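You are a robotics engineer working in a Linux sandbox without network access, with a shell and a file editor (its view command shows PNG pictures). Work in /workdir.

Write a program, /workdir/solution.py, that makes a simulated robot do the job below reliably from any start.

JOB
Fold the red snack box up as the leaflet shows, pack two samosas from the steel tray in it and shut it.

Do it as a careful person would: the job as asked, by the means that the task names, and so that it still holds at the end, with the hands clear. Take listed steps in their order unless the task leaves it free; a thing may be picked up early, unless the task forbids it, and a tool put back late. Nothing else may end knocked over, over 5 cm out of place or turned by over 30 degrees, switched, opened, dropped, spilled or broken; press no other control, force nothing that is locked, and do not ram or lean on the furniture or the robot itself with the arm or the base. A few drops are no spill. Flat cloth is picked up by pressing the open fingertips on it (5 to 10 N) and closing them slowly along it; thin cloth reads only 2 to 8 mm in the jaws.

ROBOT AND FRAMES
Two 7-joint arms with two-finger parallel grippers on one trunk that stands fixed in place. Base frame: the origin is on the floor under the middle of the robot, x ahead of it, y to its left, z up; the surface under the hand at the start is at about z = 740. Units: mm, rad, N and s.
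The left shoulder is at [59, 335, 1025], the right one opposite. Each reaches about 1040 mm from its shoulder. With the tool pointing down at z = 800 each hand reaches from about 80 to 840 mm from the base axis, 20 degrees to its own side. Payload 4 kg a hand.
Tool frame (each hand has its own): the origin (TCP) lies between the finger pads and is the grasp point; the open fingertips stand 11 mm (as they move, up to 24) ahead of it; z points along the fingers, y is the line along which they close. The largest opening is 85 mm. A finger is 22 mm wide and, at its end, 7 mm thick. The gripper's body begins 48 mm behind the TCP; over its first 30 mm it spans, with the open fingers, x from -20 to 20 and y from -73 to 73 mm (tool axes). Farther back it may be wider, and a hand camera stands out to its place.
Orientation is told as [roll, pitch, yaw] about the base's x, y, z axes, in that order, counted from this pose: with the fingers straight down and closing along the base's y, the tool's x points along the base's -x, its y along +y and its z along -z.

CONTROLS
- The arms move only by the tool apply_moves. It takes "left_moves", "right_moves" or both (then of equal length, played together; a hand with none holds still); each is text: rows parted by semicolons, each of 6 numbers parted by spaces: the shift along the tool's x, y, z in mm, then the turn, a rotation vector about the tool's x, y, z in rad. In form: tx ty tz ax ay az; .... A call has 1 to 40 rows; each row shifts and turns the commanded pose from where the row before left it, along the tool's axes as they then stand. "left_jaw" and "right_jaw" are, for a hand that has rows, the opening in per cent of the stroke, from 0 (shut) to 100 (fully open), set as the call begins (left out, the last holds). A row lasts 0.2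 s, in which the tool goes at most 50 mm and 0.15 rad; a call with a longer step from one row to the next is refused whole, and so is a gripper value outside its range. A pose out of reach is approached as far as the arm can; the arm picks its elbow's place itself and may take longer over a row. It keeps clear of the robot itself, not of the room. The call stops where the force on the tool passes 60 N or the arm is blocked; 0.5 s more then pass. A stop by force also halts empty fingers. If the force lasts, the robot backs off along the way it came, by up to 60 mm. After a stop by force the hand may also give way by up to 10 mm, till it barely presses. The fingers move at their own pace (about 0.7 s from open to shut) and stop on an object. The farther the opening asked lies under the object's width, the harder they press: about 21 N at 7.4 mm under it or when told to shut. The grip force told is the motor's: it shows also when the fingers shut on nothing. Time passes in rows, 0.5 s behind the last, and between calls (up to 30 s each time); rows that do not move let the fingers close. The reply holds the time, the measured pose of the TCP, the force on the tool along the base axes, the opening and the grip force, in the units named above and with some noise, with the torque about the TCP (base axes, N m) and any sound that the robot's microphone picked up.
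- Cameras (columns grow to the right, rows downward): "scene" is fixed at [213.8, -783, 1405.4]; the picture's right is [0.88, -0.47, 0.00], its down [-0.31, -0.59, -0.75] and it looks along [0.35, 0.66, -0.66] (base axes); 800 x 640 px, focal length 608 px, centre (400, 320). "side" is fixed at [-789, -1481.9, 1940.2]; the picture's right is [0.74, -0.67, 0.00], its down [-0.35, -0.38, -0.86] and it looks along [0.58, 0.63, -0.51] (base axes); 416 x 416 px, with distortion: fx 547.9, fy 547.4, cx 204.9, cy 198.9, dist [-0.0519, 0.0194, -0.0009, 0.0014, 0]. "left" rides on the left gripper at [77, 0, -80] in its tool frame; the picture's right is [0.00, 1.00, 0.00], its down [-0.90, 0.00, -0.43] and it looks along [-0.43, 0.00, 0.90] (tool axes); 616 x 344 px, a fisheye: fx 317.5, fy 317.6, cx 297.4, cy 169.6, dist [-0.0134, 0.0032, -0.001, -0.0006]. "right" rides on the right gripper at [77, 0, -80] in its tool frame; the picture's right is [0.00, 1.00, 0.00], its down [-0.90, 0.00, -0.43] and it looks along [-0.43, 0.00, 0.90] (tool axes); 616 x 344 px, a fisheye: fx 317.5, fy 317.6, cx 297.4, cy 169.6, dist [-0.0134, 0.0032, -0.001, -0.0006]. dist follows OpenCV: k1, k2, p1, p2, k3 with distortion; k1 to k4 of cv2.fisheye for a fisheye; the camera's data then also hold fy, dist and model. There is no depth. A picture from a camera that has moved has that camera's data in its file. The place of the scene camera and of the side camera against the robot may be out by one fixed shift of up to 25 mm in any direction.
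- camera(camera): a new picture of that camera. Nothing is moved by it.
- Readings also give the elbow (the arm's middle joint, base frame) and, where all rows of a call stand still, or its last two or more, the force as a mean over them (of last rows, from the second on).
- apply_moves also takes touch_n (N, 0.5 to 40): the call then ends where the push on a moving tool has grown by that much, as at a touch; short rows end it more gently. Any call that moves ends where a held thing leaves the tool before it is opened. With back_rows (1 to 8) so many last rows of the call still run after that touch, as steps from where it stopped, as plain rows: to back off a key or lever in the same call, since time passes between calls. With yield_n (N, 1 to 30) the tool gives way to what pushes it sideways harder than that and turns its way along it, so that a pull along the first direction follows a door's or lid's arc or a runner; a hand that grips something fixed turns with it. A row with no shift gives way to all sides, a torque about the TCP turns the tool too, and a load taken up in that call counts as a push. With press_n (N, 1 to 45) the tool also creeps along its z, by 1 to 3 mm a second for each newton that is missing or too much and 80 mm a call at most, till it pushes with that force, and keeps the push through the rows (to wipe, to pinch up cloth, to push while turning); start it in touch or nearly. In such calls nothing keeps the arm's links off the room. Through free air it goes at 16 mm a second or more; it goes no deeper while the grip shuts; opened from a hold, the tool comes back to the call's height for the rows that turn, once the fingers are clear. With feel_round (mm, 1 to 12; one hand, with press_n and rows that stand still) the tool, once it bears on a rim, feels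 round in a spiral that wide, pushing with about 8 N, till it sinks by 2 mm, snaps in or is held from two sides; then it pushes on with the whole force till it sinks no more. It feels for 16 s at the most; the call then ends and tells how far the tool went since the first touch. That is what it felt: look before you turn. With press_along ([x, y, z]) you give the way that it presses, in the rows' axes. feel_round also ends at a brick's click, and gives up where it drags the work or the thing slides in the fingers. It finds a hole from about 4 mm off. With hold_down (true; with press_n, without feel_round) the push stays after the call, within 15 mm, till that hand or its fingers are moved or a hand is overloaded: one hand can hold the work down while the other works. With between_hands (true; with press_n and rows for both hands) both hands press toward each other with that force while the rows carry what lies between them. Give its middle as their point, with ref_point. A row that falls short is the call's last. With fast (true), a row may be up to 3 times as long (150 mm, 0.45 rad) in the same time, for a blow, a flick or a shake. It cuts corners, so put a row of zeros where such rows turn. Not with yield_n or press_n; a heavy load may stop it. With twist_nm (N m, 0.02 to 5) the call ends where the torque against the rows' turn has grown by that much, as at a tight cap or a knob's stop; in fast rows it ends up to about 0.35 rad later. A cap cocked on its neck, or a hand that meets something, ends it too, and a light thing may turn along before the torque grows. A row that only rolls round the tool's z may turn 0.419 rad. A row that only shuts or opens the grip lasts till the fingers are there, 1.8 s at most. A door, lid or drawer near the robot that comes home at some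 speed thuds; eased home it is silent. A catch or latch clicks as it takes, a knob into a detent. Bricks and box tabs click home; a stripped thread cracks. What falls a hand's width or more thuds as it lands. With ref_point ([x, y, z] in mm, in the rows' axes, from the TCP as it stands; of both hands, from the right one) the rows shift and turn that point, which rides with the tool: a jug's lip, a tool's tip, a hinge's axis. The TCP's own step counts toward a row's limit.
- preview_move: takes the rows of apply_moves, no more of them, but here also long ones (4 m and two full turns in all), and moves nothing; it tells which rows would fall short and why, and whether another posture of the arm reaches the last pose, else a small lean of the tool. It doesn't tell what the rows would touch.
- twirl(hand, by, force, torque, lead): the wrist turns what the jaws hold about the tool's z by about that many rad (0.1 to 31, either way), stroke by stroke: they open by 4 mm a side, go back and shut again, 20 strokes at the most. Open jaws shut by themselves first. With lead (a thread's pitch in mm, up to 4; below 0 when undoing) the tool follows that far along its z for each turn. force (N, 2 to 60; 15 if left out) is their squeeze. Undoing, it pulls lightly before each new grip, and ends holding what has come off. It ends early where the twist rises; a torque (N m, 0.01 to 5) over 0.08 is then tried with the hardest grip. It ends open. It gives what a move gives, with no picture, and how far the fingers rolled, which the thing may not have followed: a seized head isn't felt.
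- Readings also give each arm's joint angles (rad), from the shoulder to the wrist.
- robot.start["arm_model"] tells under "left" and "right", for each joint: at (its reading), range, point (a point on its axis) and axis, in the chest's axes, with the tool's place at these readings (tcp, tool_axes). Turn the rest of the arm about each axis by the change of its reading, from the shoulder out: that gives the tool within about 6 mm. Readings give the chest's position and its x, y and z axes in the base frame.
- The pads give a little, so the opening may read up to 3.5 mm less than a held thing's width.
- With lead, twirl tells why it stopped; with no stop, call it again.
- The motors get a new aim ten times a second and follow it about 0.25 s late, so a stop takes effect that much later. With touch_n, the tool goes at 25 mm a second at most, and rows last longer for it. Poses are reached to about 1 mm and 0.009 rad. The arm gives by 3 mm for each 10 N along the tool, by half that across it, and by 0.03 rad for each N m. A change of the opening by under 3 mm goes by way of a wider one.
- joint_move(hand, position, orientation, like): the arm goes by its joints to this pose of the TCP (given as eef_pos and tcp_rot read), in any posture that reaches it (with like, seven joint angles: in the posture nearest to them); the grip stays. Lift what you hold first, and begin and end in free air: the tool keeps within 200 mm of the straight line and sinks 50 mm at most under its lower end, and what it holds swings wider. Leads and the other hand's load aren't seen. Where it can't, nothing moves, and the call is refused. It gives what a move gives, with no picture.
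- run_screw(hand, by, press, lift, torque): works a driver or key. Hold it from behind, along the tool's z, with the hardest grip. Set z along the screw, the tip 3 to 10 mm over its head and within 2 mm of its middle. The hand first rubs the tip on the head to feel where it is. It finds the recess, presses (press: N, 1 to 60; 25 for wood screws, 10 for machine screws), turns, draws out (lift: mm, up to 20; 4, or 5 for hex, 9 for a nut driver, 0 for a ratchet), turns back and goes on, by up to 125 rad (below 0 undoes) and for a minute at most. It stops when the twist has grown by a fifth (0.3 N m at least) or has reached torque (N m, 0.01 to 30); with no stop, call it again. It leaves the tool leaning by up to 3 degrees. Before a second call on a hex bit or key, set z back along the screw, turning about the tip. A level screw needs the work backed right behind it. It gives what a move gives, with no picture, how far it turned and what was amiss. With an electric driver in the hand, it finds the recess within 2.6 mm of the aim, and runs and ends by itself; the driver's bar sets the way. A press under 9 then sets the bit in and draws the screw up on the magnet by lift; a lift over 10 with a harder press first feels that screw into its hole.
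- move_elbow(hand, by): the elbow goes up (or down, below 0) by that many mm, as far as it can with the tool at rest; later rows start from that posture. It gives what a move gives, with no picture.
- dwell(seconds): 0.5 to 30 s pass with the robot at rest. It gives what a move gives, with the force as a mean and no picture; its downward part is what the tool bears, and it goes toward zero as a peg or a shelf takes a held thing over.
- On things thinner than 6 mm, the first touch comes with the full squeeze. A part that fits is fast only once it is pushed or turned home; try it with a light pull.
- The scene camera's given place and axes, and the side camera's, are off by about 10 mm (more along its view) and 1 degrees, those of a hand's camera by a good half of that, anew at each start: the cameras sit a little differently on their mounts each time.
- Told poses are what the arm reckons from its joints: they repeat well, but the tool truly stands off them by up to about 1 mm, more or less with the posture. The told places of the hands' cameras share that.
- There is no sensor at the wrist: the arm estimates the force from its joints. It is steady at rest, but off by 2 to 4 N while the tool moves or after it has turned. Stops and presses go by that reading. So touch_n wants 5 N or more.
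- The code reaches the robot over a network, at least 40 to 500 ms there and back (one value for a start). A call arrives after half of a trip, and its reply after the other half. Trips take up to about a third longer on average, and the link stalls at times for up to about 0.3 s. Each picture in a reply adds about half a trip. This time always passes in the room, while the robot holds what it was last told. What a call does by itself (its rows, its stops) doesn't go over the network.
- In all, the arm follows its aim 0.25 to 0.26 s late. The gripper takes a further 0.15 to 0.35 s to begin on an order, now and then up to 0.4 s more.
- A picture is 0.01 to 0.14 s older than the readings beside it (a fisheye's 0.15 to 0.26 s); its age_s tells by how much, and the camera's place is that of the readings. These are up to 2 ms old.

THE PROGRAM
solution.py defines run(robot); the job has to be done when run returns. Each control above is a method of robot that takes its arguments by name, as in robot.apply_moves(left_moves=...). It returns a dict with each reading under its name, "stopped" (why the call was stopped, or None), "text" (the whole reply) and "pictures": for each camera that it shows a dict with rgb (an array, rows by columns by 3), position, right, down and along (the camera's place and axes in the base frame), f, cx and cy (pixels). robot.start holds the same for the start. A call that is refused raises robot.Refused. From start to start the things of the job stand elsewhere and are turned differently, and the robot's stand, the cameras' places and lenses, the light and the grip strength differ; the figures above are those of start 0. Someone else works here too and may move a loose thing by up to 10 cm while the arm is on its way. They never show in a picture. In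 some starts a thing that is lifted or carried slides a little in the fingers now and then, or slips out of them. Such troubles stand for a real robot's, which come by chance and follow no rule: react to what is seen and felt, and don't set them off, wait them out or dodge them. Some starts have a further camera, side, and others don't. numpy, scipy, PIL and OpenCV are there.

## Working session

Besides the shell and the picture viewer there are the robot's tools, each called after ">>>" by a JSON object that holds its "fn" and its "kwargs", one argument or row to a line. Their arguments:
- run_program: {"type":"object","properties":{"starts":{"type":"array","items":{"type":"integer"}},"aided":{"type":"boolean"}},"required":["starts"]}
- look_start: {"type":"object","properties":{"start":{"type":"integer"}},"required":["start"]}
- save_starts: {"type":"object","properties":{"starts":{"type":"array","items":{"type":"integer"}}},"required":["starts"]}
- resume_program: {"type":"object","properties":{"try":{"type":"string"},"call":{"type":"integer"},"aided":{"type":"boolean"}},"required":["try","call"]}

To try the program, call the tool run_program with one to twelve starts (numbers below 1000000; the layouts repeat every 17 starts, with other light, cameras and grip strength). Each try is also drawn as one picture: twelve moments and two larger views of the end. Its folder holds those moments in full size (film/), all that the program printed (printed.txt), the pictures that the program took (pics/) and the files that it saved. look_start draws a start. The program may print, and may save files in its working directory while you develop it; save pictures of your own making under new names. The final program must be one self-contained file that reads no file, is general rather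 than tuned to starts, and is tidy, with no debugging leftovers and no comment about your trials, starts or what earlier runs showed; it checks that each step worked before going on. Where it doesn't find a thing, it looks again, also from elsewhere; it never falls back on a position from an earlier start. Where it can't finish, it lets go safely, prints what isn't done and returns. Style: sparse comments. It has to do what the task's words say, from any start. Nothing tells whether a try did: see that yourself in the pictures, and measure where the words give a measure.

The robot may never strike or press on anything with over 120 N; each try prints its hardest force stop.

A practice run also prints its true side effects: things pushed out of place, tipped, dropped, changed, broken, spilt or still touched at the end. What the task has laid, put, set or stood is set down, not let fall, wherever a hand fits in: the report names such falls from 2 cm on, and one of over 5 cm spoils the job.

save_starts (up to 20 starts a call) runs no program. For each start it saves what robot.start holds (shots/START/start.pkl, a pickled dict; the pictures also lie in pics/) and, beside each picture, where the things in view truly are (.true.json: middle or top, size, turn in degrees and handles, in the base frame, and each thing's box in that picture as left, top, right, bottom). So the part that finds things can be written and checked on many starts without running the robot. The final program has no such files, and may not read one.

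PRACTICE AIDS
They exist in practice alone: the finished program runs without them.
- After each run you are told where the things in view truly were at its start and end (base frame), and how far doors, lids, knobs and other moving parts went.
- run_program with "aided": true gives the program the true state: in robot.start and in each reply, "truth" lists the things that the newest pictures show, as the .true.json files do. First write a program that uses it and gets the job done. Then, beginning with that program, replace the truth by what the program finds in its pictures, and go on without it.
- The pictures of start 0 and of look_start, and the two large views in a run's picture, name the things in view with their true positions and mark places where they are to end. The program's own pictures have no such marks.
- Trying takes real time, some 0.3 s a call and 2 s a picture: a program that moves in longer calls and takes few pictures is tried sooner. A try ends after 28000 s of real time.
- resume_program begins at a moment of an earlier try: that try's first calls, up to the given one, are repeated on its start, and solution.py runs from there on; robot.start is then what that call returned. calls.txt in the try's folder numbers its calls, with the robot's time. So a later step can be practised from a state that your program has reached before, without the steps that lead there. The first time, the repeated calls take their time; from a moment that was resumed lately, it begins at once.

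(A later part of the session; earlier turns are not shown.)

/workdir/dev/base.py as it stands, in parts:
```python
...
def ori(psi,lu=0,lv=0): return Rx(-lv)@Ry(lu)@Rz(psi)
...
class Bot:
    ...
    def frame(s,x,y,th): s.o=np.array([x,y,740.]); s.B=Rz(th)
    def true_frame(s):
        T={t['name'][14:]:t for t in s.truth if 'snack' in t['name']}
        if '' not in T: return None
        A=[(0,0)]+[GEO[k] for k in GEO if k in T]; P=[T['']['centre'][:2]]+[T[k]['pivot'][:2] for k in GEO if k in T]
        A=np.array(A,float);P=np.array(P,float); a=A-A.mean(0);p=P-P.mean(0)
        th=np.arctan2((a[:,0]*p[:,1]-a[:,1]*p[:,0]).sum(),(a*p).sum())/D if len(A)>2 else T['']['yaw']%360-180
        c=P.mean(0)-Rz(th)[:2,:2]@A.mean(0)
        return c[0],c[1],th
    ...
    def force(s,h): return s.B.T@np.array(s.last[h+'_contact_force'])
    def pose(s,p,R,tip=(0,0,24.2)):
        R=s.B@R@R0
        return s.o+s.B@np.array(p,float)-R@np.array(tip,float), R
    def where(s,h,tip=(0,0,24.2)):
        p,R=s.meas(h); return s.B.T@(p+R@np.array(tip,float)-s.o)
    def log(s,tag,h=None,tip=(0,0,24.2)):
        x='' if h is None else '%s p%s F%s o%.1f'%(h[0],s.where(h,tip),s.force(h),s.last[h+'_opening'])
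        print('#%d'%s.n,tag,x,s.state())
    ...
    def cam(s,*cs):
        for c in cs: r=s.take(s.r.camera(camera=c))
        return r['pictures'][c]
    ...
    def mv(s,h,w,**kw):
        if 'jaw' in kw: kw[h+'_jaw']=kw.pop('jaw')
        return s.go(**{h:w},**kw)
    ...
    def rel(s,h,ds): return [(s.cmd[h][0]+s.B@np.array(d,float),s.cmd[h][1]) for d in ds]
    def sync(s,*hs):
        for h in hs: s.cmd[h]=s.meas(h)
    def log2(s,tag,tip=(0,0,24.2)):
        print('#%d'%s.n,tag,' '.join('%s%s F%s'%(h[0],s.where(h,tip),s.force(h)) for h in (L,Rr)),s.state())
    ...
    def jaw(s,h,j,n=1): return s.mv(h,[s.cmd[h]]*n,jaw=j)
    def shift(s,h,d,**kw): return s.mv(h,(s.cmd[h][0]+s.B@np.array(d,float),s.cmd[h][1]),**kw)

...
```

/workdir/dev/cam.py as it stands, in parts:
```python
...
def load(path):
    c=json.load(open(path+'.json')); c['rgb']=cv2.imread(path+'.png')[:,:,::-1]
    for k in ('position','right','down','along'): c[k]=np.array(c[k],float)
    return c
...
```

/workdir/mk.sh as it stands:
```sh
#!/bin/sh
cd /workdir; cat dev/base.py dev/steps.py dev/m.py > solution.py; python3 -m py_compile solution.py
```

```bash
cd /workdir; ls runs; cat dev/cam.py; cat dev/sheet.py; cat runs/027_start14/calls.txt | tail -45
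```

```text
002_start12
003_start12
004_start12
005_start12
006_start14
007_start14
008_start14
009_start14
010_start14
011_start14
012_start14
013_start14
014_start14
015_start14
016_start14
017_start14
018_start14
019_start14
020_start14
021_start14
022_start14
023_start14
024_start14
025_start14
026_start14
027_start14
028_start14
029_start14
030_start14
031_start14
import numpy as np, cv2, json
def load(path):
    c=json.load(open(path+'.json')); c['rgb']=cv2.imread(path+'.png')[:,:,::-1]
    for k in ('position','right','down','along'): c[k]=np.array(c[k],float)
    return c
def project(c,P):
    Q=(np.asarray(P,float)-c['position'])@np.array([c['right'],c['down'],c['along']]).T
    x,y,z=Q[...,0],Q[...,1],Q[...,2]
    if c.get('model')=='fisheye':
        r=np.hypot(x,y)+1e-9; t=np.arctan2(r,z); k=c['dist']
        s=t*(1+k[0]*t**2+k[1]*t**4+k[2]*t**6+k[3]*t**8)/r
        a,b=x*s,y*s
    else:
        a,b=x/z,y/z
        if 'dist' in c:
            k=c['dist']; r2=a*a+b*b; s=1+k[0]*r2+k[1]*r2**2+k[4]*r2**3
            a,b=a*s+2*k[2]*a*b+k[3]*(r2+2*a*a), b*s+k[2]*(r2+2*b*b)+2*k[3]*a*b
    return np.stack([c['cx']+c['f']*a,c['cy']+c.get('fy',c['f'])*b],-1)
def ortho(c,pose,ur,vr,s=2,z=742.5):
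    u,v=np.meshgrid(np.arange(ur[0],ur[1],1/s),np.arange(vr[1],vr[0],-1/s))
    th=np.radians(pose[2])
    P=np.stack([pose[0]+u*np.cos(th)-v*np.sin(th),pose[1]+u*np.sin(th)+v*np.cos(th),0*u+z],-1)
    m=project(c,P).astype(np.float32)
    return cv2.remap(np.ascontiguousarray(c['rgb'][:,:,::-1]),m[...,0],m[...,1],cv2.INTER_CUBIC)
import sys,glob,cv2,numpy as np,os
# usage: sheet.py run pattern cols scale [first last] [crop x0 y0 x1 y1]
run=sorted(glob.glob('/workdir/runs/%s*'%sys.argv[1]))[-1]
fs=sorted(glob.glob(run+'/'+sys.argv[2])); cols=int(sys.argv[3]); sc=float(sys.argv[4])
if len(sys.argv)>5: fs=eval('[fs[i] for i in %s]'%sys.argv[5]) if ':' not in sys.argv[5] else eval('fs%s'%sys.argv[5])
ims=[]
for f in fs:
    im=cv2.imread(f)
    if len(sys.argv)>6:
        x0,y0,x1,y1=map(int,sys.argv[6:10]); im=im[y0:y1,x0:x1]
    im=cv2.resize(im,None,fx=sc,fy=sc,interpolation=cv2.INTER_AREA if sc<1 else cv2.INTER_CUBIC)
    cv2.putText(im,os.path.basename(f)[:-4],(4,16),0,0.5,(0,0,255),1); ims.append(im)
H=max(i.shape[0] for i in ims); W=max(i.shape[1] for i in ims)
ims=[cv2.copyMakeBorder(i,0,H-i.shape[0],0,W-i.shape[1],0) for i in ims]
while len(ims)%cols: ims.append(ims[0]*0)
cv2.imwrite('/workdir/pics/s.png',np.vstack([np.hstack(ims[i:i+cols]) for i in range(0,len(ims),cols)]))
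print(run,len(fs))
54 148.5 s apply_moves
55 148.6 s camera
56 148.7 s camera
57 148.8 s camera
58 152.5 s apply_moves
59 153.7 s apply_moves
60 155.4 s apply_moves
61 158.4 s apply_moves
62 162.0 s dwell
63 164.3 s apply_moves
64 167.9 s apply_moves
65 170.1 s apply_moves
66 170.2 s camera
67 173.0 s apply_moves
68 176.2 s apply_moves
69 177.9 s apply_moves
70 179.3 s apply_moves
71 180.7 s apply_moves
72 182.1 s apply_moves
73 183.2 s apply_moves
74 184.2 s apply_moves
75 185.2 s apply_moves
76 186.2 s apply_moves
77 187.1 s apply_moves
78 192.7 s dwell
79 192.8 s camera
80 192.9 s camera
81 197.5 s apply_moves
82 197.6 s camera
83 201.2 s apply_moves
84 205.0 s apply_moves
85 206.6 s apply_moves
86 207.8 s apply_moves
87 208.9 s apply_moves
88 210.6 s apply_moves
89 211.8 s apply_moves
90 213.6 s apply_moves
91 214.9 s apply_moves
92 216.1 s apply_moves
93 217.9 s apply_moves
94 221.5 s dwell
95 223.5 s apply_moves
96 224.8 s apply_moves
97 224.9 s camera
98 225.0 s camera
```

View /workdir/start0/pics/000_scene.png

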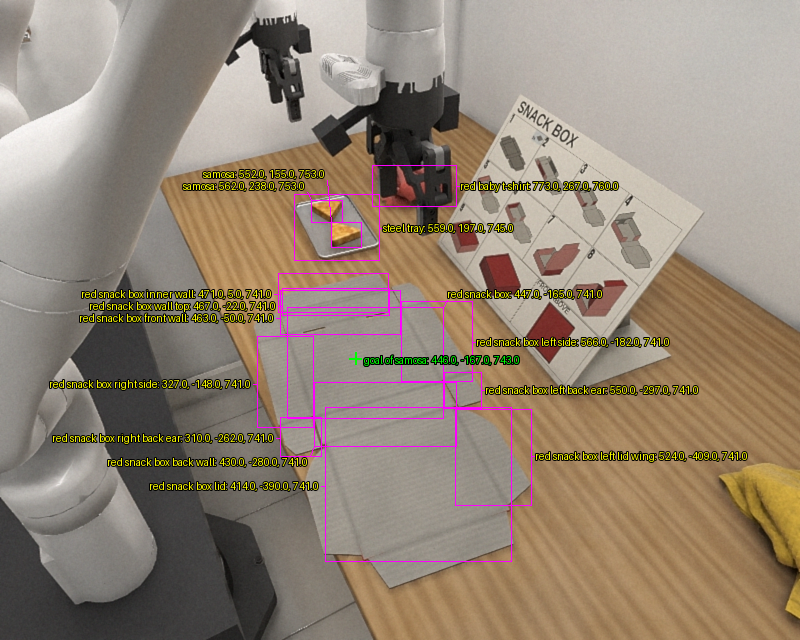

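```bash
cd /workdir; ls pics | head -80; cat runs/027_start14/printed.txt | cut -c1-200; python3 - <<'E'
import json
d=json.load(open('shots/14/pics/000_scene.true.json'))
for t in d['things']: print({k:v for k,v in t.items() if k not in('box',)})
E
```

```text
all_a.png
all_b.png
g.png
leaf.png
o.png
s.png
#3 up l p[ 0.8 96.  33.5] F[ 0.2  4.5 -1.5] o85.0 Sf=78.5 Sn=80.6 Eff=87.7 Efn=88 F=82.5 T=20 I=56 | box 0.0 0.0 0.0 z0 t0
#4 pinch 55 l p[ 0.4 94.5 33.3] F[ 0.4  2.5 -1.1] o55.6 Sf=78.4 Sn=80.4 Eff=88.4 Efn=88.6 F=85.4 T=19.6 I=56 | box 0.0 0.0 0.0 z0 t0
#5 pinch 48 l p[-0.3 94.8 32.6] F[-0.3  1.4 -1.1] o45.8 Sf=78.4 Sn=80.4 Eff=88.8 Efn=88.9 F=87 T=21.8 I=62.3 | box 0.0 0.0 0.0 z0 t0
#6 pinch 46 l p[ 0.2 93.9 34. ] F[-0.5  1.1  1.8] o45.8 Sf=79.2 Sn=80.4 Eff=90.3 Efn=89.2 F=87.9 T=23.2 I=71.2 | box 0.0 0.0 0.0 z0 t0
#7 pinch 42 l p[ 0.5 93.6 34.4] F[-0.1  0.9  2.3] o42.0 Sf=80.8 Sn=80.8 Eff=90.6 Efn=90.6 F=89.1 T=22.8 I=84.5 | box 0.0 0.0 0.0 z0 t0
#8 pinch 38 l p[ 0.6 92.5 36.5] F[-1.7  1.1 10.3] o38.8 Sf=81.6 Sn=81.6 Eff=91.9 Efn=91.9 F=90.6 T=21.5 I=93.3 | box 0.0 0.0 0.0 z0 t0
#9 pinch 32 l p[ 1.  92.8 32.5] F[-3.4  2.  14.7] o33.9 Sf=83.1 Sn=83.1 Eff=89.7 Efn=89.7 F=89.1 T=25 I=103.5 | box 0.0 0.0 0.0 z0 t0
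#10 pinch 24 l p[ 1.  91.3 29. ] F[-4.6  3.5 22.5] o28.7 Sf=84.2 Sn=84.2 Eff=89.5 Efn=89.5 F=89.1 T=29.8 I=109.2 | box 0.2 -0.0 0.0 z0 t0
#11 pinch 15 l p[ 1.4 89.4 25.3] F[-3.3 -0.2 21. ] o23.4 Sf=85.4 Sn=85.4 Eff=89.5 Efn=89.5 F=89.3 T=36.4 I=114 | box 0.2 -0.0 0.0 z0 t0
#12 shut l p[ 1.4 88.5 19.8] F[-2.9  3.7 10.8] o9.1 Sf=87.5 Sn=87.5 Eff=90 Efn=90 F=90.6 T=56.4 I=122.7 | box 0.2 -0.0 0.0 z0 t0
#13 shut l p[ 1.5 88.5 19.6] F[-3.   3.8 10.4] o9.1 Sf=87.8 Sn=87.8 Eff=90 Efn=90 F=90.5 T=58.7 I=120.6 | box 0.2 -0.0 0.0 z0 t0
#14 open l p[ 1.2 88.  20.2] F[-2.3 -1.1  0.3] o34.3 Sf=87.6 Sn=87.6 Eff=89.4 Efn=89.5 F=88.6 T=47.3 I=108 | box 0.2 -0.0 0.0 z0 t0
#15 up l p[  0.6  89.3 113.6] F[ 0.4  0.3 -0.9] o33.9 Sf=81 Sn=82.8 Eff=80.4 Efn=81.7 F=51.8 T=31.2 I=69.9 | box 0.2 0.2 0.2 z0 t0
{'name': 'red snack box', 'centre': [411.0, -46.0, 741.0], 'size': [193.0, 183.0, 3.0], 'yaw': -178.0, 'tilt': 0, 'foot_top_z': [740.0, 743.0]}
{'name': 'samosa', 'centre': [455.0, 287.0, 753.0], 'size': [64.0, 56.0, 19.0], 'yaw': -8.0, 'tilt': 0, 'foot_top_z': [744.0, 763.0]}
{'name': 'red snack box inside', 'top': [411.0, -48.0, 743.0], 'size': [166.0, 146.0], 'yaw': -178.0}
{'name': 'samosa', 'centre': [484.0, 365.0, 753.0], 'size': [64.0, 56.0, 19.0], 'yaw': 152.0, 'tilt': 0, 'foot_top_z': [744.0, 763.0]}
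{'name': 'steel tray', 'centre': [471.0, 327.0, 745.0], 'size': [120.0, 210.0, 10.0], 'yaw': -20.0, 'tilt': 0, 'foot_top_z': [740.0, 750.0]}
{'name': 'red snack box left back ear', 'centre': [536.0, -157.0, 741.0], 'handles': [[527.0, -179.0, 741.0]], 'moves': 'turns', 'axis': [-1.0, -0.03, 0.0], 'pivot': [536.0, -130.0, 741.0], 'now': 0.0, 'shut_open': [90.0, 0.0]}
{'name': 'red baby t-shirt', 'centre': [723.0, 417.0, 760.0], 'corners': [[635.0, 370.0, 742.0], [747.0, 307.0, 762.0], [763.0, 526.0, 751.0], [706.0, 538.0, 761.0]], 'top_z': 795.0, 'own_corners': [[679.0, 438.0, 741.0], [711.0, 435.0, 742.0], [661.0, 448.0, 743.0], [754.0, 363.0, 741.0]], 'lies_open': 0.28, 'neck': [730.0, 486.0, 742.0]}
{'name': 'red snack box left side', 'centre': [533.0, -42.0, 741.0], 'moves': 'turns', 'axis': [0.03, -1.0, 0.0], 'pivot': [508.0, -43.0, 741.0], 'now': 0.0, 'shut_open': [90.0, 0.0]}
{'name': 'leaflet', 'centre': [742.0, -67.0, 873.0], 'size': [420.0, 193.0, 265.0], 'yaw': -87.0, 'tilt': 0, 'foot_top_z': [740.0, 1005.0]}
{'name': 'red snack box back wall', 'centre': [415.0, -162.0, 741.0], 'moves': 'turns', 'axis': [-1.0, -0.03, 0.0], 'pivot': [414.0, -137.0, 741.0], 'now': -0.0, 'shut_open': [90.0, 0.0]}
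{'name': 'red snack box left lid wing', 'centre': [530.0, -273.0, 741.0], 'handles': [[544.0, -283.0, 741.0]], 'moves': 'turns', 'axis': [0.03, -1.0, 0.0], 'pivot': [511.0, -270.0, 741.0], 'now': 0.0, 'shut_open': [90.0, 0.0]}
{'name': 'red snack box lid', 'centre': [419.0, -273.0, 741.0], 'moves': 'turns', 'axis': [-1.0, -0.03, 0.0], 'pivot': [416.0, -186.0, 741.0], 'now': 0.0, 'shut_open': [90.0, 0.0]}
{'name': 'red snack box left front ear', 'centre': [528.0, 76.0, 741.0], 'handles': [[518.0, 98.0, 741.0]], 'moves': 'turns', 'axis': [1.0, 0.03, 0.0], 'pivot': [530.0, 46.0, 741.0], 'now': -0.0, 'shut_open': [90.0, 0.0]}
{'name': 'red snack box right back ear', 'centre': [294.0, -165.0, 741.0], 'handles': [[299.0, -186.0, 741.0]], 'moves': 'turns', 'axis': [-1.0, -0.03, 0.0], 'pivot': [293.0, -138.0, 741.0], 'now': 0.0, 'shut_open': [90.0, 0.0]}
{'name': 'red snack box front wall', 'centre': [408.0, 70.0, 741.0], 'moves': 'turns', 'axis': [1.0, 0.03, 0.0], 'pivot': [408.0, 46.0, 741.0], 'now': -0.0, 'shut_open': [90.0, 0.0]}
{'name': 'red snack box inner wall', 'centre': [406.0, 126.0, 741.0], 'handles': [[405.0, 142.0, 741.0]], 'moves': 'turns', 'axis': [1.0, 0.03, 0.0], 'pivot': [407.0, 102.0, 741.0], 'now': 0.0, 'shut_open': [90.0, 0.0]}
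```

View /workdir/pics/leaf.png

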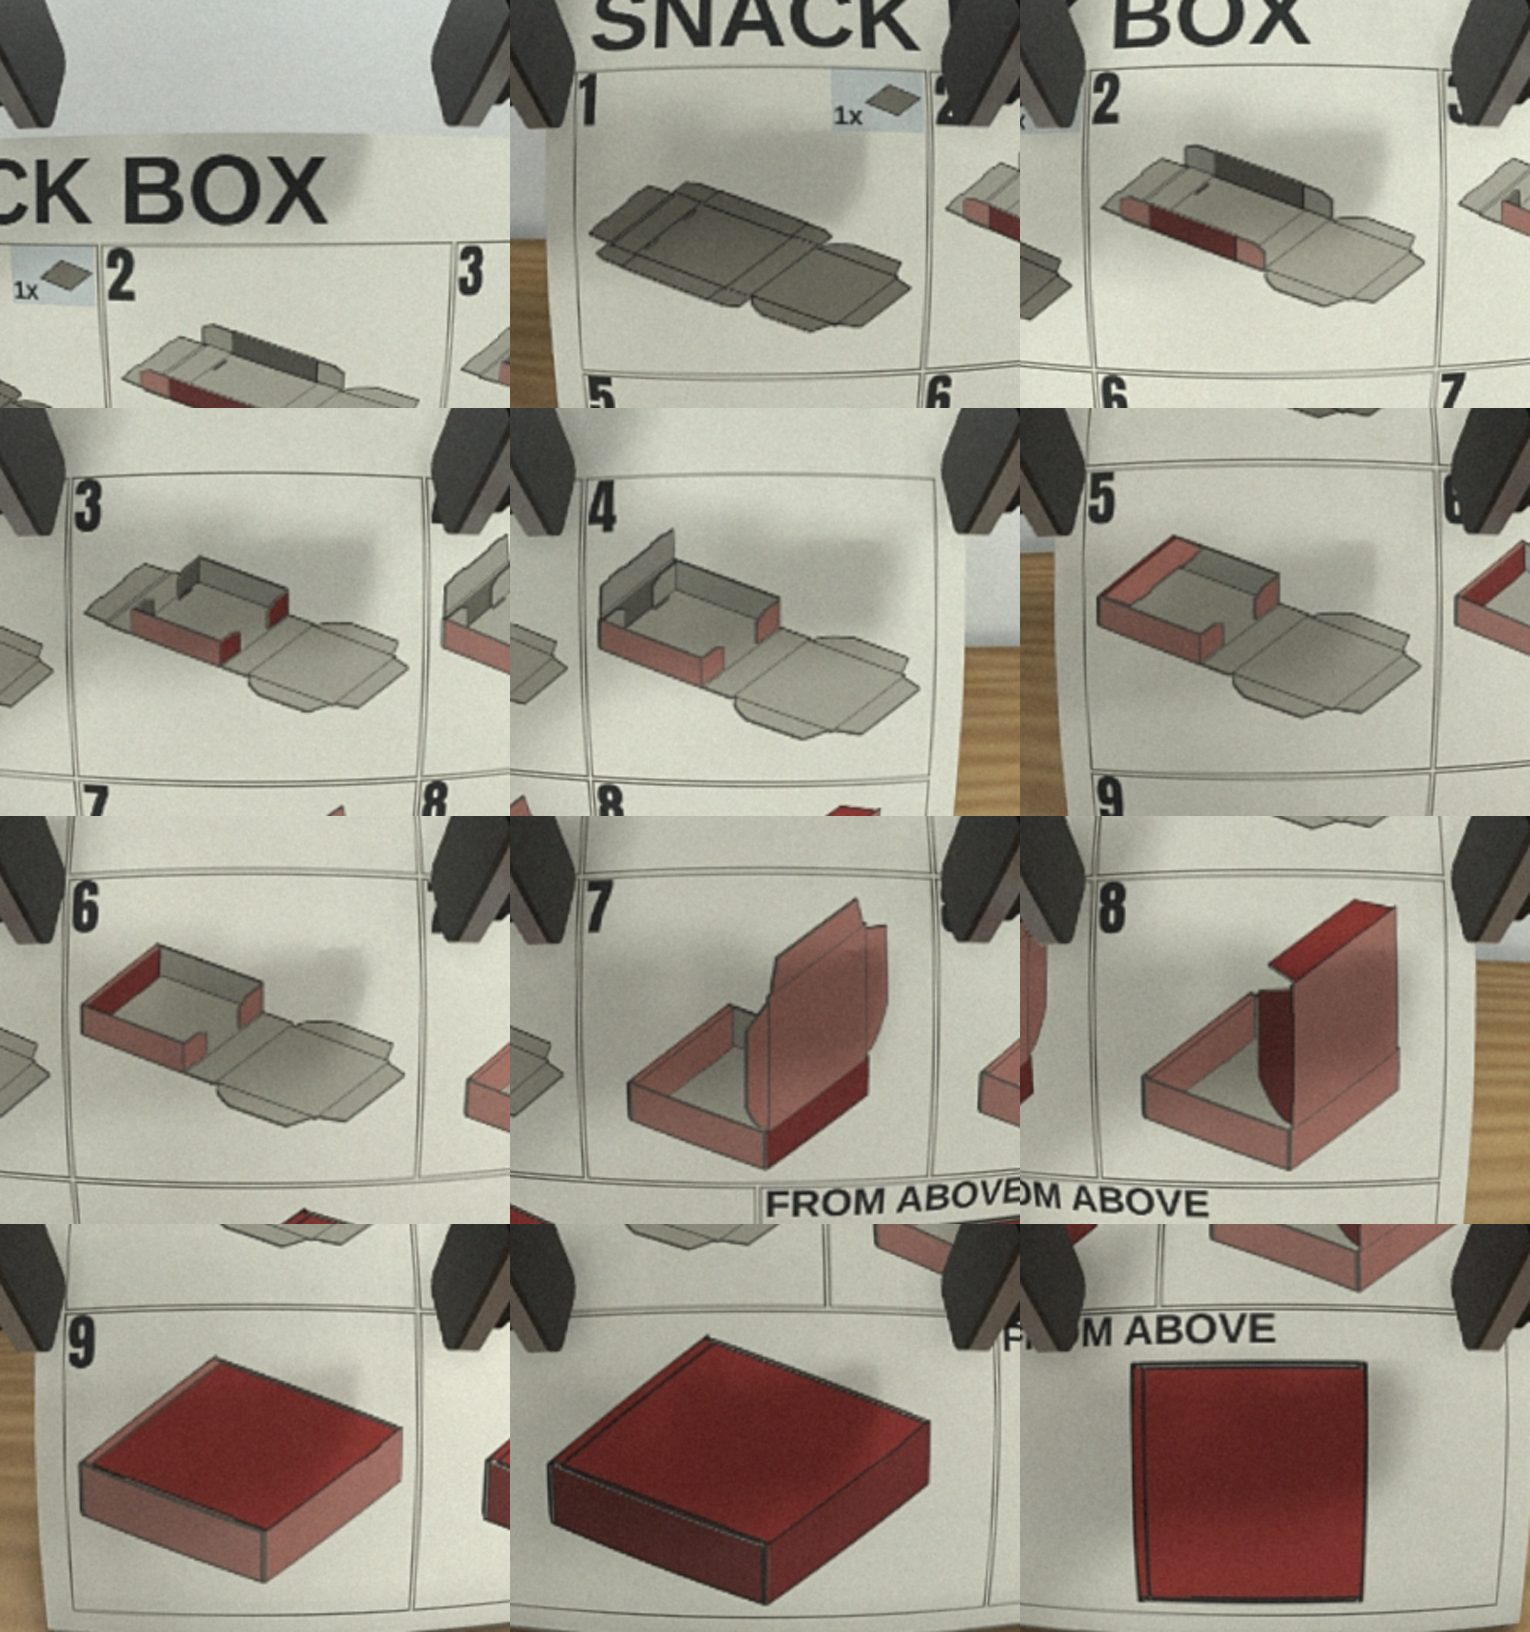

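```bash
cd /workdir; cat > dev/m.py <<'E'
def main(robot):
    b=Bot(robot); b.frame(413,-45.6,2.0); b.cam('scene'); b.frame(*b.true_frame()); b.only='Sf Sn Eff Efn F T I'
    b.shift(L,(0,2.5,3)); b.jaw(L,7/.85,3); b.log('relax',L)
    b.mv(Rr,b.rel(Rr,[(0,0,20),(0,0,100)])); b.sync(Rr)
    R=ori(90,-20,-20); tip=(0,0,24.2)
    b.mv(Rr,[b.pose((-75,50,100),R),b.pose((-75,85,70),R)]); b.log2('over')
    for k in range(8):
        b.shift(Rr,(0,0,-5),step=2); b.log2('press')
    b.shift(Rr,(-10,-20,70))
    b.jaw(L,40,3); b.log('open',L); b.shift(L,(0,0,100)); b.log('up',L)
    b.cam('scene','left')
E
./mk.sh
```

```text
(no output)
```

>>> {"fn": "resume_program", "kwargs": {
  "try": "027_start14",
  "call": 94,
  "aided": true
}}

```text
start 14: the program ran to its end; ended at 243 s after 18 calls; force stops 0; side effects: none; picture: runs/032_start14/film.png
truly, at the start (base frame, mm): red snack box middle [411.0, -46.0, 741.0], turned -178.0 degrees; samosa middle [455.0, 287.0, 753.0], turned -8.0 degrees; red snack box inside top [411.0, -48.0, 743.0], turned -178.0 degrees; samosa middle [484.0, 365.0, 753.0], turned 152.0 degrees; steel tray middle [471.0, 327.0, 745.0], turned -20.0 degrees; red snack box left back ear middle [536.0, -157.0, 741.0], turned to 0.0 degrees (shut 90.0, open 0.0); red baby t-shirt middle [723.0, 417.0, 760.0], its own corners (two of the hem, then the upper outer ends) [[679.0, 438.0, 741.0], [711.0, 435.0, 742.0], [661.0, 448.0, 743.0], [754.0, 363.0, 741.0]], the middle of its top edge [730.0, 486.0, 742.0], 28% lying open; red snack box left side middle [533.0, -42.0, 741.0], turned to 0.0 degrees (shut 90.0, open 0.0); leaflet middle [742.0, -67.0, 873.0], turned -87.0 degrees; red snack box back wall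 middle [415.0, -162.0, 741.0], turned to -0.0 degrees (shut 90.0, open 0.0); red snack box left lid wing middle [530.0, -273.0, 741.0], turned to 0.0 degrees (shut 90.0, open 0.0); red snack box lid middle [419.0, -273.0, 741.0], turned to 0.0 degrees (shut 90.0, open 0.0); red snack box left front ear middle [528.0, 76.0, 741.0], turned to -0.0 degrees (shut 90.0, open 0.0); red snack box right back ear middle [294.0, -165.0, 741.0], turned to 0.0 degrees (shut 90.0, open 0.0); red snack box front wall middle [408.0, 70.0, 741.0], turned to -0.0 degrees (shut 90.0, open 0.0); red snack box inner wall middle [406.0, 126.0, 741.0], turned to 0.0 degrees (shut 90.0, open 0.0)
truly, at the end (base frame, mm): red snack box middle [416.0, -46.0, 742.0], turned -180.0 degrees; samosa middle [455.0, 287.0, 753.0], turned -8.0 degrees; red snack box inside top [416.0, -48.0, 743.0], turned -180.0 degrees; samosa middle [484.0, 365.0, 753.0], turned 152.0 degrees; red snack box inner wall middle [415.0, 54.0, 796.0], turned to 70.3 degrees (shut 90.0, open 0.0); red snack box right front ear middle [345.0, 46.0, 769.0], turned to 81.7 degrees (shut 90.0, open 0.0); red snack box wall top middle [415.0, 76.0, 784.0], turned to 34.2 degrees (shut 90.0, open 0.0); red snack box right side middle [317.0, -47.0, 766.0], turned to 82.8 degrees (shut 90.0, open 0.0); red snack box front wall middle [415.0, 61.0, 761.0], turned to 51.8 degrees (shut 90.0, open 0.0); red snack box left front ear middle [487.0, 48.0, 770.0], turned to 80.4 degrees (shut 90.0, open 0.0); red snack box right back ear middle [344.0, -140.0, 769.0], turned to 78.3 degrees (shut 90.0, open 0.0); red snack box left side middle [517.0, -45.0, 766.0], turned to 81.1 degrees (shut 90.0, open 0.0); red snack box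 back wall middle [417.0, -162.0, 741.0], turned to -0.0 degrees (shut 90.0, open 0.0); red snack box left back ear middle [491.0, -140.0, 770.0], turned to 77.0 degrees (shut 90.0, open 0.0); red snack box right lid wing middle [307.0, -277.0, 741.0], turned to -0.0 degrees (shut 90.0, open 0.0); red snack box lid middle [418.0, -273.0, 741.0], turned to 0.0 degrees (shut 90.0, open 0.0)
truly, parts that move: red snack box left back ear turns from 90 (shut) to 0 (open) degrees: 0 at the start, 0 to 77.4 on the way, 77 at the end; red snack box left side turns from 90 (shut) to 0 (open) degrees: 0 at the start, 0 to 88 on the way, 81.1 at the end; red snack box back wall turns from 90 (shut) to 0 (open) degrees: -0 at the start, -1.7 to 0.3 on the way, -0 at the end; red snack box left lid wing turns from 90 (shut) to 0 (open) degrees: 0 at the start, 0 to 0 on the way, 0 at the end; red snack box lid turns from 90 (shut) to 0 (open) degrees: 0 at the start, -0.3 to 0.1 on the way, 0 at the end; red snack box left front ear turns from 90 (shut) to 0 (open) degrees: -0 at the start, -0 to 90 on the way, 80.4 at the end; red snack box right back ear turns from 90 (shut) to 0 (open) degrees: 0 at the start, 0 to 78.7 on the way, 78.3 at the end; red snack box front wall turns from 90 (shut) to 0 (open) degrees: -0 at the start, -0 to 90.5 on the way, 51.8 at the end
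#3 relax l p[ 1.3 88.4 19.4] F[ 0.4  0.7 -0.3] o9.1 Sf=87.8 Sn=87.8 Eff=90 Efn=90 F=90.5 T=59 I=120.4 | box 0.0 0.2 0.2 z0 t0
#5 over l[ 1.3 88.4 19.4] F[-0.9  2.2 -0.3] r[-74.7  85.   69. ] F[-3.  -1.6  1.2] Sf=87.9 Sn=87.9 Eff=90 Efn=90 F=90.5 T=59.4 I=120 | box -0.2 0.0 0.0 z1 t0
#6 press l[ 1.2 88.5 19.4] F[-1.2  2.3 -0.7] r[-74.7  85.1  64.2] F[-3.4 -0.3  1.1] Sf=87.9 Sn=87.9 Eff=90 Efn=90 F=90.5 T=59.4 I=120 | box -0.2 0.0 0.0 z1 t0
#7 press l[ 1.3 88.5 19.4] F[-0.9  2.5 -0.5] r[-74.2  84.6  59.7] F[-3.2  1.2  1.4] Sf=87.9 Sn=87.9 Eff=90 Efn=90 F=90.5 T=59.4 I=120 | box -0.2 0.0 0.0 z1 t0
#8 press l[ 1.3 88.5 19.3] F[-0.6  2.5  0. ] r[-74.4  84.8  55.1] F[-3.7 -1.1  3.4] Sf=87.9 Sn=87.9 Eff=90 Efn=90 F=90.5 T=59.4 I=120 | box -0.2 0.0 0.0 z1 t0
#9 press l[ 1.3 88.6 19.3] F[-0.5  2.6 -0.3] r[-74.5  85.2  54.1] F[-5.8 -3.3 12.9] Sf=87.9 Sn=87.9 Eff=90 Efn=90 F=90.5 T=59.6 I=119.8 | box -0.2 0.0 0.0 z1 t0
#10 press l[ 1.3 88.7 19.3] F[ 0.5  2.6 -0.5] r[-74.4  85.4  53.8] F[-6.8 -3.7 23.6] Sf=88 Sn=88 Eff=90 Efn=90 F=90.5 T=59.8 I=119.6 | box 0.0 0.0 0.0 z1 t0
#11 press l[ 1.4 88.8 19.3] F[ 1.   3.6 -0.6] r[-74.2  85.8  53.9] F[-7.1 -6.4 31.6] Sf=88 Sn=88 Eff=90 Efn=90 F=90.5 T=60.3 I=119.2 | box 0.0 0.0 0.0 z2 t1
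#12 press l[ 1.2 89.1 19.3] F[ 1.   3.7 -0.3] r[-74.2  86.3  53.7] F[-8.9 -8.8 41.9] Sf=88 Sn=88 Eff=90 Efn=90 F=90.5 T=60.8 I=118.7 | box 0.0 0.2 -0.2 z2 t1
#13 press l[ 1.3 89.4 19.3] F[ 0.6  4.7 -0.2] r[-74.1  87.   53.4] F[-10.8 -11.   52.6] Sf=88 Sn=88 Eff=89.9 Efn=89.9 F=90.4 T=61.4 I=118.2 | box 0.2 0.6 -0.3 z3 t1
#15 open l p[ 1.6 88.4 19.7] F[-1.1 -0.6  2.5] o33.9 Sf=87.5 Sn=87.6 Eff=89.4 Efn=89.4 F=87.6 T=47.3 I=100.4 | box -0.1 6.8 -0.1 z0 t0
#16 up l p[  1.1  89.1 119.2] F[0.6 1.5 0.9] o33.9 Sf=81.1 Sn=82.9 Eff=80.5 Efn=81.8 F=51.9 T=34.2 I=70.3 | box 2.8 0.5 -1.7 z1 t0
```

```bash
cd /workdir; tail -19 runs/032_start14/calls.txt | tr '\n' ';'; cat > dev/m.py <<'E'
def main(robot):
    b=Bot(robot); b.frame(413,-45.6,2.0); b.cam('scene'); b.frame(*b.true_frame()); b.only='Sf Sn Eff Efn F T I'
    b.shift(L,(0,2.5,3)); b.jaw(L,7/.85,3); b.log('relax',L)
    b.mv(Rr,b.rel(Rr,[(0,0,20),(0,0,100)])); b.sync(Rr)
    R=ori(90,-20,-20); tip=(0,0,24.2)
    b.mv(Rr,[b.pose((-75,50,100),R),b.pose((-75,85,70),R)]); b.log2('over')
    b.shift(Rr,(0,-3,-32),step=2); b.log2('press')
    for o in (10.2,13.5,10.2,7):
        b.jaw(L,o/.85,3); b.log('jaw',L); b.log('   ',Rr)
    b.shift(Rr,(-10,-20,70))
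    b.jaw(L,40,3); b.log('open',L); b.shift(L,(0,0,100)); b.log('up',L)
    b.cam('scene','left')
E
./mk.sh
```

```text
94 221.5 s dwell;95 221.6 s camera;96 222.4 s apply_moves;97 224.0 s apply_moves;98 225.2 s apply_moves;99 229.2 s apply_moves;100 230.3 s apply_moves;101 231.5 s apply_moves;102 232.7 s apply_moves;103 233.8 s apply_moves;104 235.0 s apply_moves;105 236.2 s apply_moves;106 237.3 s apply_moves;107 238.5 s apply_moves;108 239.6 s apply_moves;109 241.2 s apply_moves;110 242.5 s apply_moves;111 242.6 s camera;112 242.7 s camera;
```

>>> {"fn": "resume_program", "kwargs": {
  "try": "027_start14",
  "call": 94,
  "aided": true
}}

```text
start 14: the program ran to its end; ended at 244 s after 15 calls; force stops 0; side effects: none; picture: runs/033_start14/film.png
truly, at the start (base frame, mm): red snack box middle [411.0, -46.0, 741.0], turned -178.0 degrees; samosa middle [455.0, 287.0, 753.0], turned -8.0 degrees; red snack box inside top [411.0, -48.0, 743.0], turned -178.0 degrees; samosa middle [484.0, 365.0, 753.0], turned 152.0 degrees; steel tray middle [471.0, 327.0, 745.0], turned -20.0 degrees; red snack box left back ear middle [536.0, -157.0, 741.0], turned to 0.0 degrees (shut 90.0, open 0.0); red baby t-shirt middle [723.0, 417.0, 760.0], its own corners (two of the hem, then the upper outer ends) [[679.0, 438.0, 741.0], [711.0, 435.0, 742.0], [661.0, 448.0, 743.0], [754.0, 363.0, 741.0]], the middle of its top edge [730.0, 486.0, 742.0], 28% lying open; red snack box left side middle [533.0, -42.0, 741.0], turned to 0.0 degrees (shut 90.0, open 0.0); leaflet middle [742.0, -67.0, 873.0], turned -87.0 degrees; red snack box back wall middle [415.0, -162.0, 741.0], turned to -0.0 degrees (shut 90.0, open 0.0); red snack box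 left lid wing middle [530.0, -273.0, 741.0], turned to 0.0 degrees (shut 90.0, open 0.0); red snack box lid middle [419.0, -273.0, 741.0], turned to 0.0 degrees (shut 90.0, open 0.0); red snack box left front ear middle [528.0, 76.0, 741.0], turned to -0.0 degrees (shut 90.0, open 0.0); red snack box right back ear middle [294.0, -165.0, 741.0], turned to 0.0 degrees (shut 90.0, open 0.0); red snack box front wall middle [408.0, 70.0, 741.0], turned to -0.0 degrees (shut 90.0, open 0.0); red snack box inner wall middle [406.0, 126.0, 741.0], turned to 0.0 degrees (shut 90.0, open 0.0)
truly, at the end (base frame, mm): red snack box middle [414.0, -48.0, 741.0], turned -178.0 degrees; samosa middle [455.0, 287.0, 753.0], turned -8.0 degrees; red snack box inside top [414.0, -50.0, 743.0], turned -178.0 degrees; samosa middle [484.0, 365.0, 753.0], turned 152.0 degrees; red snack box inner wall middle [411.0, 51.0, 795.0], turned to 70.1 degrees (shut 90.0, open 0.0); red snack box wall top middle [410.0, 74.0, 784.0], turned to 39.5 degrees (shut 90.0, open 0.0); red snack box right front ear middle [340.0, 42.0, 769.0], turned to 81.8 degrees (shut 90.0, open 0.0); red snack box right side middle [315.0, -51.0, 766.0], turned to 82.8 degrees (shut 90.0, open 0.0); red snack box front wall middle [410.0, 59.0, 761.0], turned to 51.8 degrees (shut 90.0, open 0.0); red snack box left front ear middle [483.0, 47.0, 770.0], turned to 80.7 degrees (shut 90.0, open 0.0); red snack box left side middle [514.0, -45.0, 766.0], turned to 81.4 degrees (shut 90.0, open 0.0); red snack box right back ear middle [344.0, -144.0, 769.0], turned to 78.3 degrees (shut 90.0, open 0.0); red snack box left back ear middle [491.0, -140.0, 770.0], turned to 77.0 degrees (shut 90.0, open 0.0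); red snack box back wall middle [418.0, -164.0, 742.0], turned to 0.0 degrees (shut 90.0, open 0.0); red snack box right lid wing middle [311.0, -282.0, 742.0], turned to 0.0 degrees (shut 90.0, open 0.0); steel tray middle [471.0, 327.0, 745.0], turned -20.0 degrees
truly, parts that move: red snack box left back ear turns from 90 (shut) to 0 (open) degrees: 0 at the start, 0 to 77.4 on the way, 77 at the end; red snack box left side turns from 90 (shut) to 0 (open) degrees: 0 at the start, 0 to 88.4 on the way, 81.4 at the end; red snack box back wall turns from 90 (shut) to 0 (open) degrees: -0 at the start, -1.1 to 0.3 on the way, 0 at the end; red snack box left lid wing turns from 90 (shut) to 0 (open) degrees: 0 at the start, 0 to 0 on the way, 0 at the end; red snack box lid turns from 90 (shut) to 0 (open) degrees: 0 at the start, -0.3 to 0.1 on the way, 0.1 at the end; red snack box left front ear turns from 90 (shut) to 0 (open) degrees: -0 at the start, -0 to 90 on the way, 80.7 at the end; red snack box right back ear turns from 90 (shut) to 0 (open) degrees: 0 at the start, 0 to 78.7 on the way, 78.3 at the end; red snack box front wall turns from 90 (shut) to 0 (open) degrees: -0 at the start, -0 to 90.5 on the way, 51.8 at the end
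#3 relax l p[ 1.3 88.4 19.4] F[ 0.4  0.7 -0.3] o9.1 Sf=87.8 Sn=87.8 Eff=90 Efn=90 F=90.5 T=59 I=120.4 | box 0.0 0.2 0.2 z0 t0
#5 over l[ 1.3 88.4 19.4] F[-0.9  2.2 -0.3] r[-74.7  85.   69. ] F[-3.  -1.6  1.2] Sf=87.9 Sn=87.9 Eff=90 Efn=90 F=90.5 T=59.4 I=120 | box -0.2 0.0 0.0 z1 t0
#6 press l[ 1.4 88.9 19.3] F[0.9 3.6 0. ] r[-75.   84.4  53.6] F[-9.1 -5.  33.2] Sf=88 Sn=88 Eff=90 Efn=90 F=90.5 T=60.2 I=119.3 | box 0.0 0.0 0.0 z2 t1
#7 jaw l p[ 0.8 87.8 19.6] F[-2.3 -0.5 -0.6] o12.9 Sf=88.3 Sn=88.3 Eff=89.6 Efn=89.6 F=89.4 T=70.8 I=103.2 | box 0.0 0.4 -0.2 z1 t1
#7     r p[-74.6  84.9  52.5] F[-8.2 -4.1 31.1] o0.0 Sf=88.3 Sn=88.3 Eff=89.6 Efn=89.6 F=89.4 T=70.8 I=103.2 | box 0.0 0.4 -0.2 z1 t1
#8 jaw l p[ 1.5 88.2 19.1] F[-1.7  1.   0.1] o14.0 Sf=88.3 Sn=88.3 Eff=89.6 Efn=89.6 F=89.4 T=70.8 I=103.2 | box 0.2 0.8 -0.1 z1 t1
#8     r p[-74.5  85.1  52.5] F[-7.8 -4.4 30.7] o0.0 Sf=88.3 Sn=88.3 Eff=89.6 Efn=89.6 F=89.4 T=70.8 I=103.2 | box 0.2 0.8 -0.1 z1 t1
#9 jaw l p[ 1.1 87.9 19.3] F[-0.5 -1.2  0.4] o12.9 Sf=88.3 Sn=88.3 Eff=89.6 Efn=89.6 F=89.4 T=70.9 I=103.2 | box 0.4 0.8 -0.1 z1 t0
#9     r p[-74.3  85.   52.4] F[-7.  -4.1 32.3] o0.0 Sf=88.3 Sn=88.3 Eff=89.6 Efn=89.6 F=89.4 T=70.9 I=103.2 | box 0.4 0.8 -0.1 z1 t0
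#10 jaw l p[ 1.3 89.1 19.4] F[-0.3  2.3  0.4] o10.5 Sf=88.3 Sn=88.3 Eff=89.9 Efn=89.9 F=89.8 T=69.7 I=108.4 | box 0.8 1.2 0.2 z1 t0
#10     r p[-74.2  84.6  52.5] F[-6.6 -5.2 32.6] o0.0 Sf=88.3 Sn=88.3 Eff=89.9 Efn=89.9 F=89.8 T=69.7 I=108.4 | box 0.8 1.2 0.2 z1 t0
#12 open l p[ 1.4 88.5 19.5] F[-2.1 -1.2  1.7] o34.6 Sf=87.9 Sn=87.9 Eff=89.4 Efn=89.4 F=87.4 T=53.8 I=95.4 | box 0.4 5.4 -0.3 z0 t0
#13 up l p[  1.1  89.2 119.6] F[0.  0.5 0.5] o34.3 Sf=81.4 Sn=82.8 Eff=80.7 Efn=81.8 F=51.8 T=39.5 I=70.1 | box 0.5 -1.4 -0.3 z0 t0
```

```bash
cd /workdir; tail -16 runs/033_start14/calls.txt | tr '\n' ';'; cat > dev/m.py <<'E'
def main(robot):
    b=Bot(robot); b.frame(413,-45.6,2.0); b.cam('scene'); b.frame(*b.true_frame()); b.only='Sf Sn Eff Efn F T I'
    b.shift(L,(0,2.5,3)); b.jaw(L,7/.85,3); b.log('relax',L)
    b.mv(Rr,b.rel(Rr,[(0,0,20),(0,0,100)])); b.sync(Rr)
    R=ori(90,-20,-20); tip=(0,0,24.2)
    b.mv(Rr,[b.pose((-75,50,100),R),b.pose((-75,85,70),R)]); b.log2('over')
    b.shift(Rr,(0,-3,-32),step=2); b.log2('press')
    for o in (13.5,7,3.9,0):
        b.jaw(L,o/.85,5); b.log('jaw',L); print(b.last['left_grasp_force'],b.force(Rr),b.where(Rr))
    b.jaw(L,13/.85,5);b.log('jaw',L)
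    b.shift(Rr,(-10,-20,70))
    b.jaw(L,40,3); b.log('open',L); b.shift(L,(0,0,100)); b.log('up',L)
    b.cam('scene','left')
E
./mk.sh
```

```text
94 221.5 s dwell;95 221.6 s camera;96 222.4 s apply_moves;97 224.0 s apply_moves;98 225.2 s apply_moves;99 229.2 s apply_moves;100 233.1 s apply_moves;101 234.8 s apply_moves;102 236.5 s apply_moves;103 237.9 s apply_moves;104 239.2 s apply_moves;105 240.4 s apply_moves;106 242.0 s apply_moves;107 243.3 s apply_moves;108 243.4 s camera;109 243.5 s camera;
```

>>> {"fn": "resume_program", "kwargs": {
  "try": "027_start14",
  "call": 94,
  "aided": true
}}

```text
start 14: the program ran to its end; ended at 248 s after 16 calls; force stops 0; side effects: none; picture: runs/034_start14/film.png
truly, at the start (base frame, mm): red snack box middle [411.0, -46.0, 741.0], turned -178.0 degrees; samosa middle [455.0, 287.0, 753.0], turned -8.0 degrees; red snack box inside top [411.0, -48.0, 743.0], turned -178.0 degrees; samosa middle [484.0, 365.0, 753.0], turned 152.0 degrees; steel tray middle [471.0, 327.0, 745.0], turned -20.0 degrees; red snack box left back ear middle [536.0, -157.0, 741.0], turned to 0.0 degrees (shut 90.0, open 0.0); red baby t-shirt middle [723.0, 417.0, 760.0], its own corners (two of the hem, then the upper outer ends) [[679.0, 438.0, 741.0], [711.0, 435.0, 742.0], [661.0, 448.0, 743.0], [754.0, 363.0, 741.0]], the middle of its top edge [730.0, 486.0, 742.0], 28% lying open; red snack box left side middle [533.0, -42.0, 741.0], turned to 0.0 degrees (shut 90.0, open 0.0); leaflet middle [742.0, -67.0, 873.0], turned -87.0 degrees; red snack box back wall middle [415.0, -162.0, 741.0], turned to -0.0 degrees (shut 90.0, open 0.0); red snack box left lid wing middle [530.0, -273.0, 741.0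], turned to 0.0 degrees (shut 90.0, open 0.0); red snack box lid middle [419.0, -273.0, 741.0], turned to 0.0 degrees (shut 90.0, open 0.0); red snack box left front ear middle [528.0, 76.0, 741.0], turned to -0.0 degrees (shut 90.0, open 0.0); red snack box right back ear middle [294.0, -165.0, 741.0], turned to 0.0 degrees (shut 90.0, open 0.0); red snack box front wall middle [408.0, 70.0, 741.0], turned to -0.0 degrees (shut 90.0, open 0.0); red snack box inner wall middle [406.0, 126.0, 741.0], turned to 0.0 degrees (shut 90.0, open 0.0)
truly, at the end (base frame, mm): red snack box middle [414.0, -46.0, 742.0], turned -178.0 degrees; samosa middle [455.0, 287.0, 753.0], turned -8.0 degrees; red snack box inside top [414.0, -48.0, 743.0], turned -178.0 degrees; samosa middle [484.0, 365.0, 753.0], turned 152.0 degrees; red snack box wall top middle [411.0, 42.0, 791.0], turned to 85.5 degrees (shut 90.0, open 0.0); red snack box right front ear middle [343.0, 40.0, 767.0], turned to 89.6 degrees (shut 90.0, open 0.0); red snack box right side middle [317.0, -49.0, 766.0], turned to 89.0 degrees (shut 90.0, open 0.0); red snack box inner wall middle [411.0, 38.0, 767.0], turned to 93.7 degrees (shut 90.0, open 0.0); red snack box front wall middle [411.0, 46.0, 766.0], turned to 89.4 degrees (shut 90.0, open 0.0); red snack box left front ear middle [479.0, 44.0, 767.0], turned to 89.6 degrees (shut 90.0, open 0.0); red snack box left side middle [511.0, -43.0, 766.0], turned to 89.0 degrees (shut 90.0, open 0.0); red snack box right back ear middle [347.0, -142.0, 766.0], turned to 78.7 degrees (shut 90.0, open 0.0); red snack box left back ear middle [487.0, -138.0, 766.0], turned to 77.4 degrees (shut 90.0, open 0.0); red snack box back wall middle [417.0, -162.0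, 742.0], turned to -0.0 degrees (shut 90.0, open 0.0); red snack box right lid wing middle [310.0, -280.0, 741.0], turned to -0.0 degrees (shut 90.0, open 0.0); red snack box lid middle [421.0, -273.0, 742.0], turned to 0.0 degrees (shut 90.0, open 0.0)
truly, parts that move: red snack box left back ear turns from 90 (shut) to 0 (open) degrees: 0 at the start, 0 to 77.4 on the way, 77.4 at the end; red snack box left side turns from 90 (shut) to 0 (open) degrees: 0 at the start, 0 to 89 on the way, 89 at the end; red snack box back wall turns from 90 (shut) to 0 (open) degrees: -0 at the start, -1.1 to 0.3 on the way, -0 at the end; red snack box left lid wing turns from 90 (shut) to 0 (open) degrees: 0 at the start, 0 to 0 on the way, 0 at the end; red snack box lid turns from 90 (shut) to 0 (open) degrees: 0 at the start, -0.3 to 0.1 on the way, 0 at the end; red snack box left front ear turns from 90 (shut) to 0 (open) degrees: -0 at the start, -0 to 90 on the way, 89.6 at the end; red snack box right back ear turns from 90 (shut) to 0 (open) degrees: 0 at the start, 0 to 78.7 on the way, 78.7 at the end; red snack box front wall turns from 90 (shut) to 0 (open) degrees: -0 at the start, -0 to 90.5 on the way, 89.4 at the end
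#3 relax l p[ 1.3 88.4 19.4] F[ 0.4  0.7 -0.3] o9.1 Sf=87.8 Sn=87.8 Eff=90 Efn=90 F=90.5 T=59 I=120.4 | box 0.0 0.2 0.2 z0 t0
#5 over l[ 1.3 88.4 19.4] F[-0.9  2.2 -0.3] r[-74.7  85.   69. ] F[-3.  -1.6  1.2] Sf=87.9 Sn=87.9 Eff=90 Efn=90 F=90.5 T=59.4 I=120 | box -0.2 0.0 0.0 z1 t0
#6 press l[ 1.3 88.8 19.3] F[0.5 3.7 0.3] r[-75.   84.6  53.6] F[-9.  -4.4 35.1] Sf=88 Sn=88 Eff=90 Efn=90 F=90.5 T=60.2 I=119.3 | box 0.0 0.0 0.0 z2 t1
#7 jaw l p[ 1.  88.7 19.5] F[-0.8  1.3 -0.2] o14.0 Sf=88.3 Sn=88.3 Eff=89.6 Efn=89.6 F=89.5 T=70.1 I=105.2 | box 0.0 0.0 0.0 z2 t1
0.1 [-7.6 -2.5 32.7] [-74.6  84.9  52.6]
#8 jaw l p[ 1.8 88.5 19.9] F[-0.6  1.4  0.5] o10.5 Sf=88.3 Sn=88.3 Eff=89.8 Efn=89.8 F=89.8 T=69.6 I=108.6 | box 0.2 0.2 -0.3 z1 t1
15.3 [-6.8 -3.8 32.6] [-74.5  84.6  52.6]
#9 jaw l p[ 1.9 88.8 19.8] F[0.4 3.  2.4] o9.1 Sf=88.4 Sn=88.4 Eff=89.6 Efn=89.6 F=90 T=71.9 I=108.3 | box 0.2 0.2 -0.3 z1 t1
31.4 [-6.5 -4.4 31.7] [-74.3  84.4  52.4]
#10 jaw l p[ 1.9 88.8 19.8] F[0.5 3.  2.3] o9.1 Sf=88.4 Sn=88.4 Eff=89.6 Efn=89.6 F=90 T=71.9 I=108.2 | box 0.2 0.2 -0.3 z1 t1
31.5 [-6.4 -4.2 31.7] [-74.3  84.4  52.3]
   >> heard: click, click
#11 jaw l p[ 1.3 88.1 19.6] F[-1.7  1.1 -0.3] o13.3 Sf=89 Sn=89 Eff=89.6 Efn=89.6 F=89.5 T=85.5 I=93.6 | box 0.2 0.2 -0.3 z1 t1
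#13 open l p[ 0.3 88.6 19.3] F[-0.4  0.8  0.6] o33.9 Sf=89 Sn=89 Eff=89.6 Efn=89.6 F=89.4 T=85.5 I=93.7 | box 0.2 0.2 -0.3 z1 t0
#14 up l p[  0.8  89.7 119.8] F[-0.1  0.1 -1. ] o34.3 Sf=89 Sn=89 Eff=89.6 Efn=89.6 F=89.4 T=85.5 I=93.7 | box 0.2 0.2 -0.3 z1 t0
```

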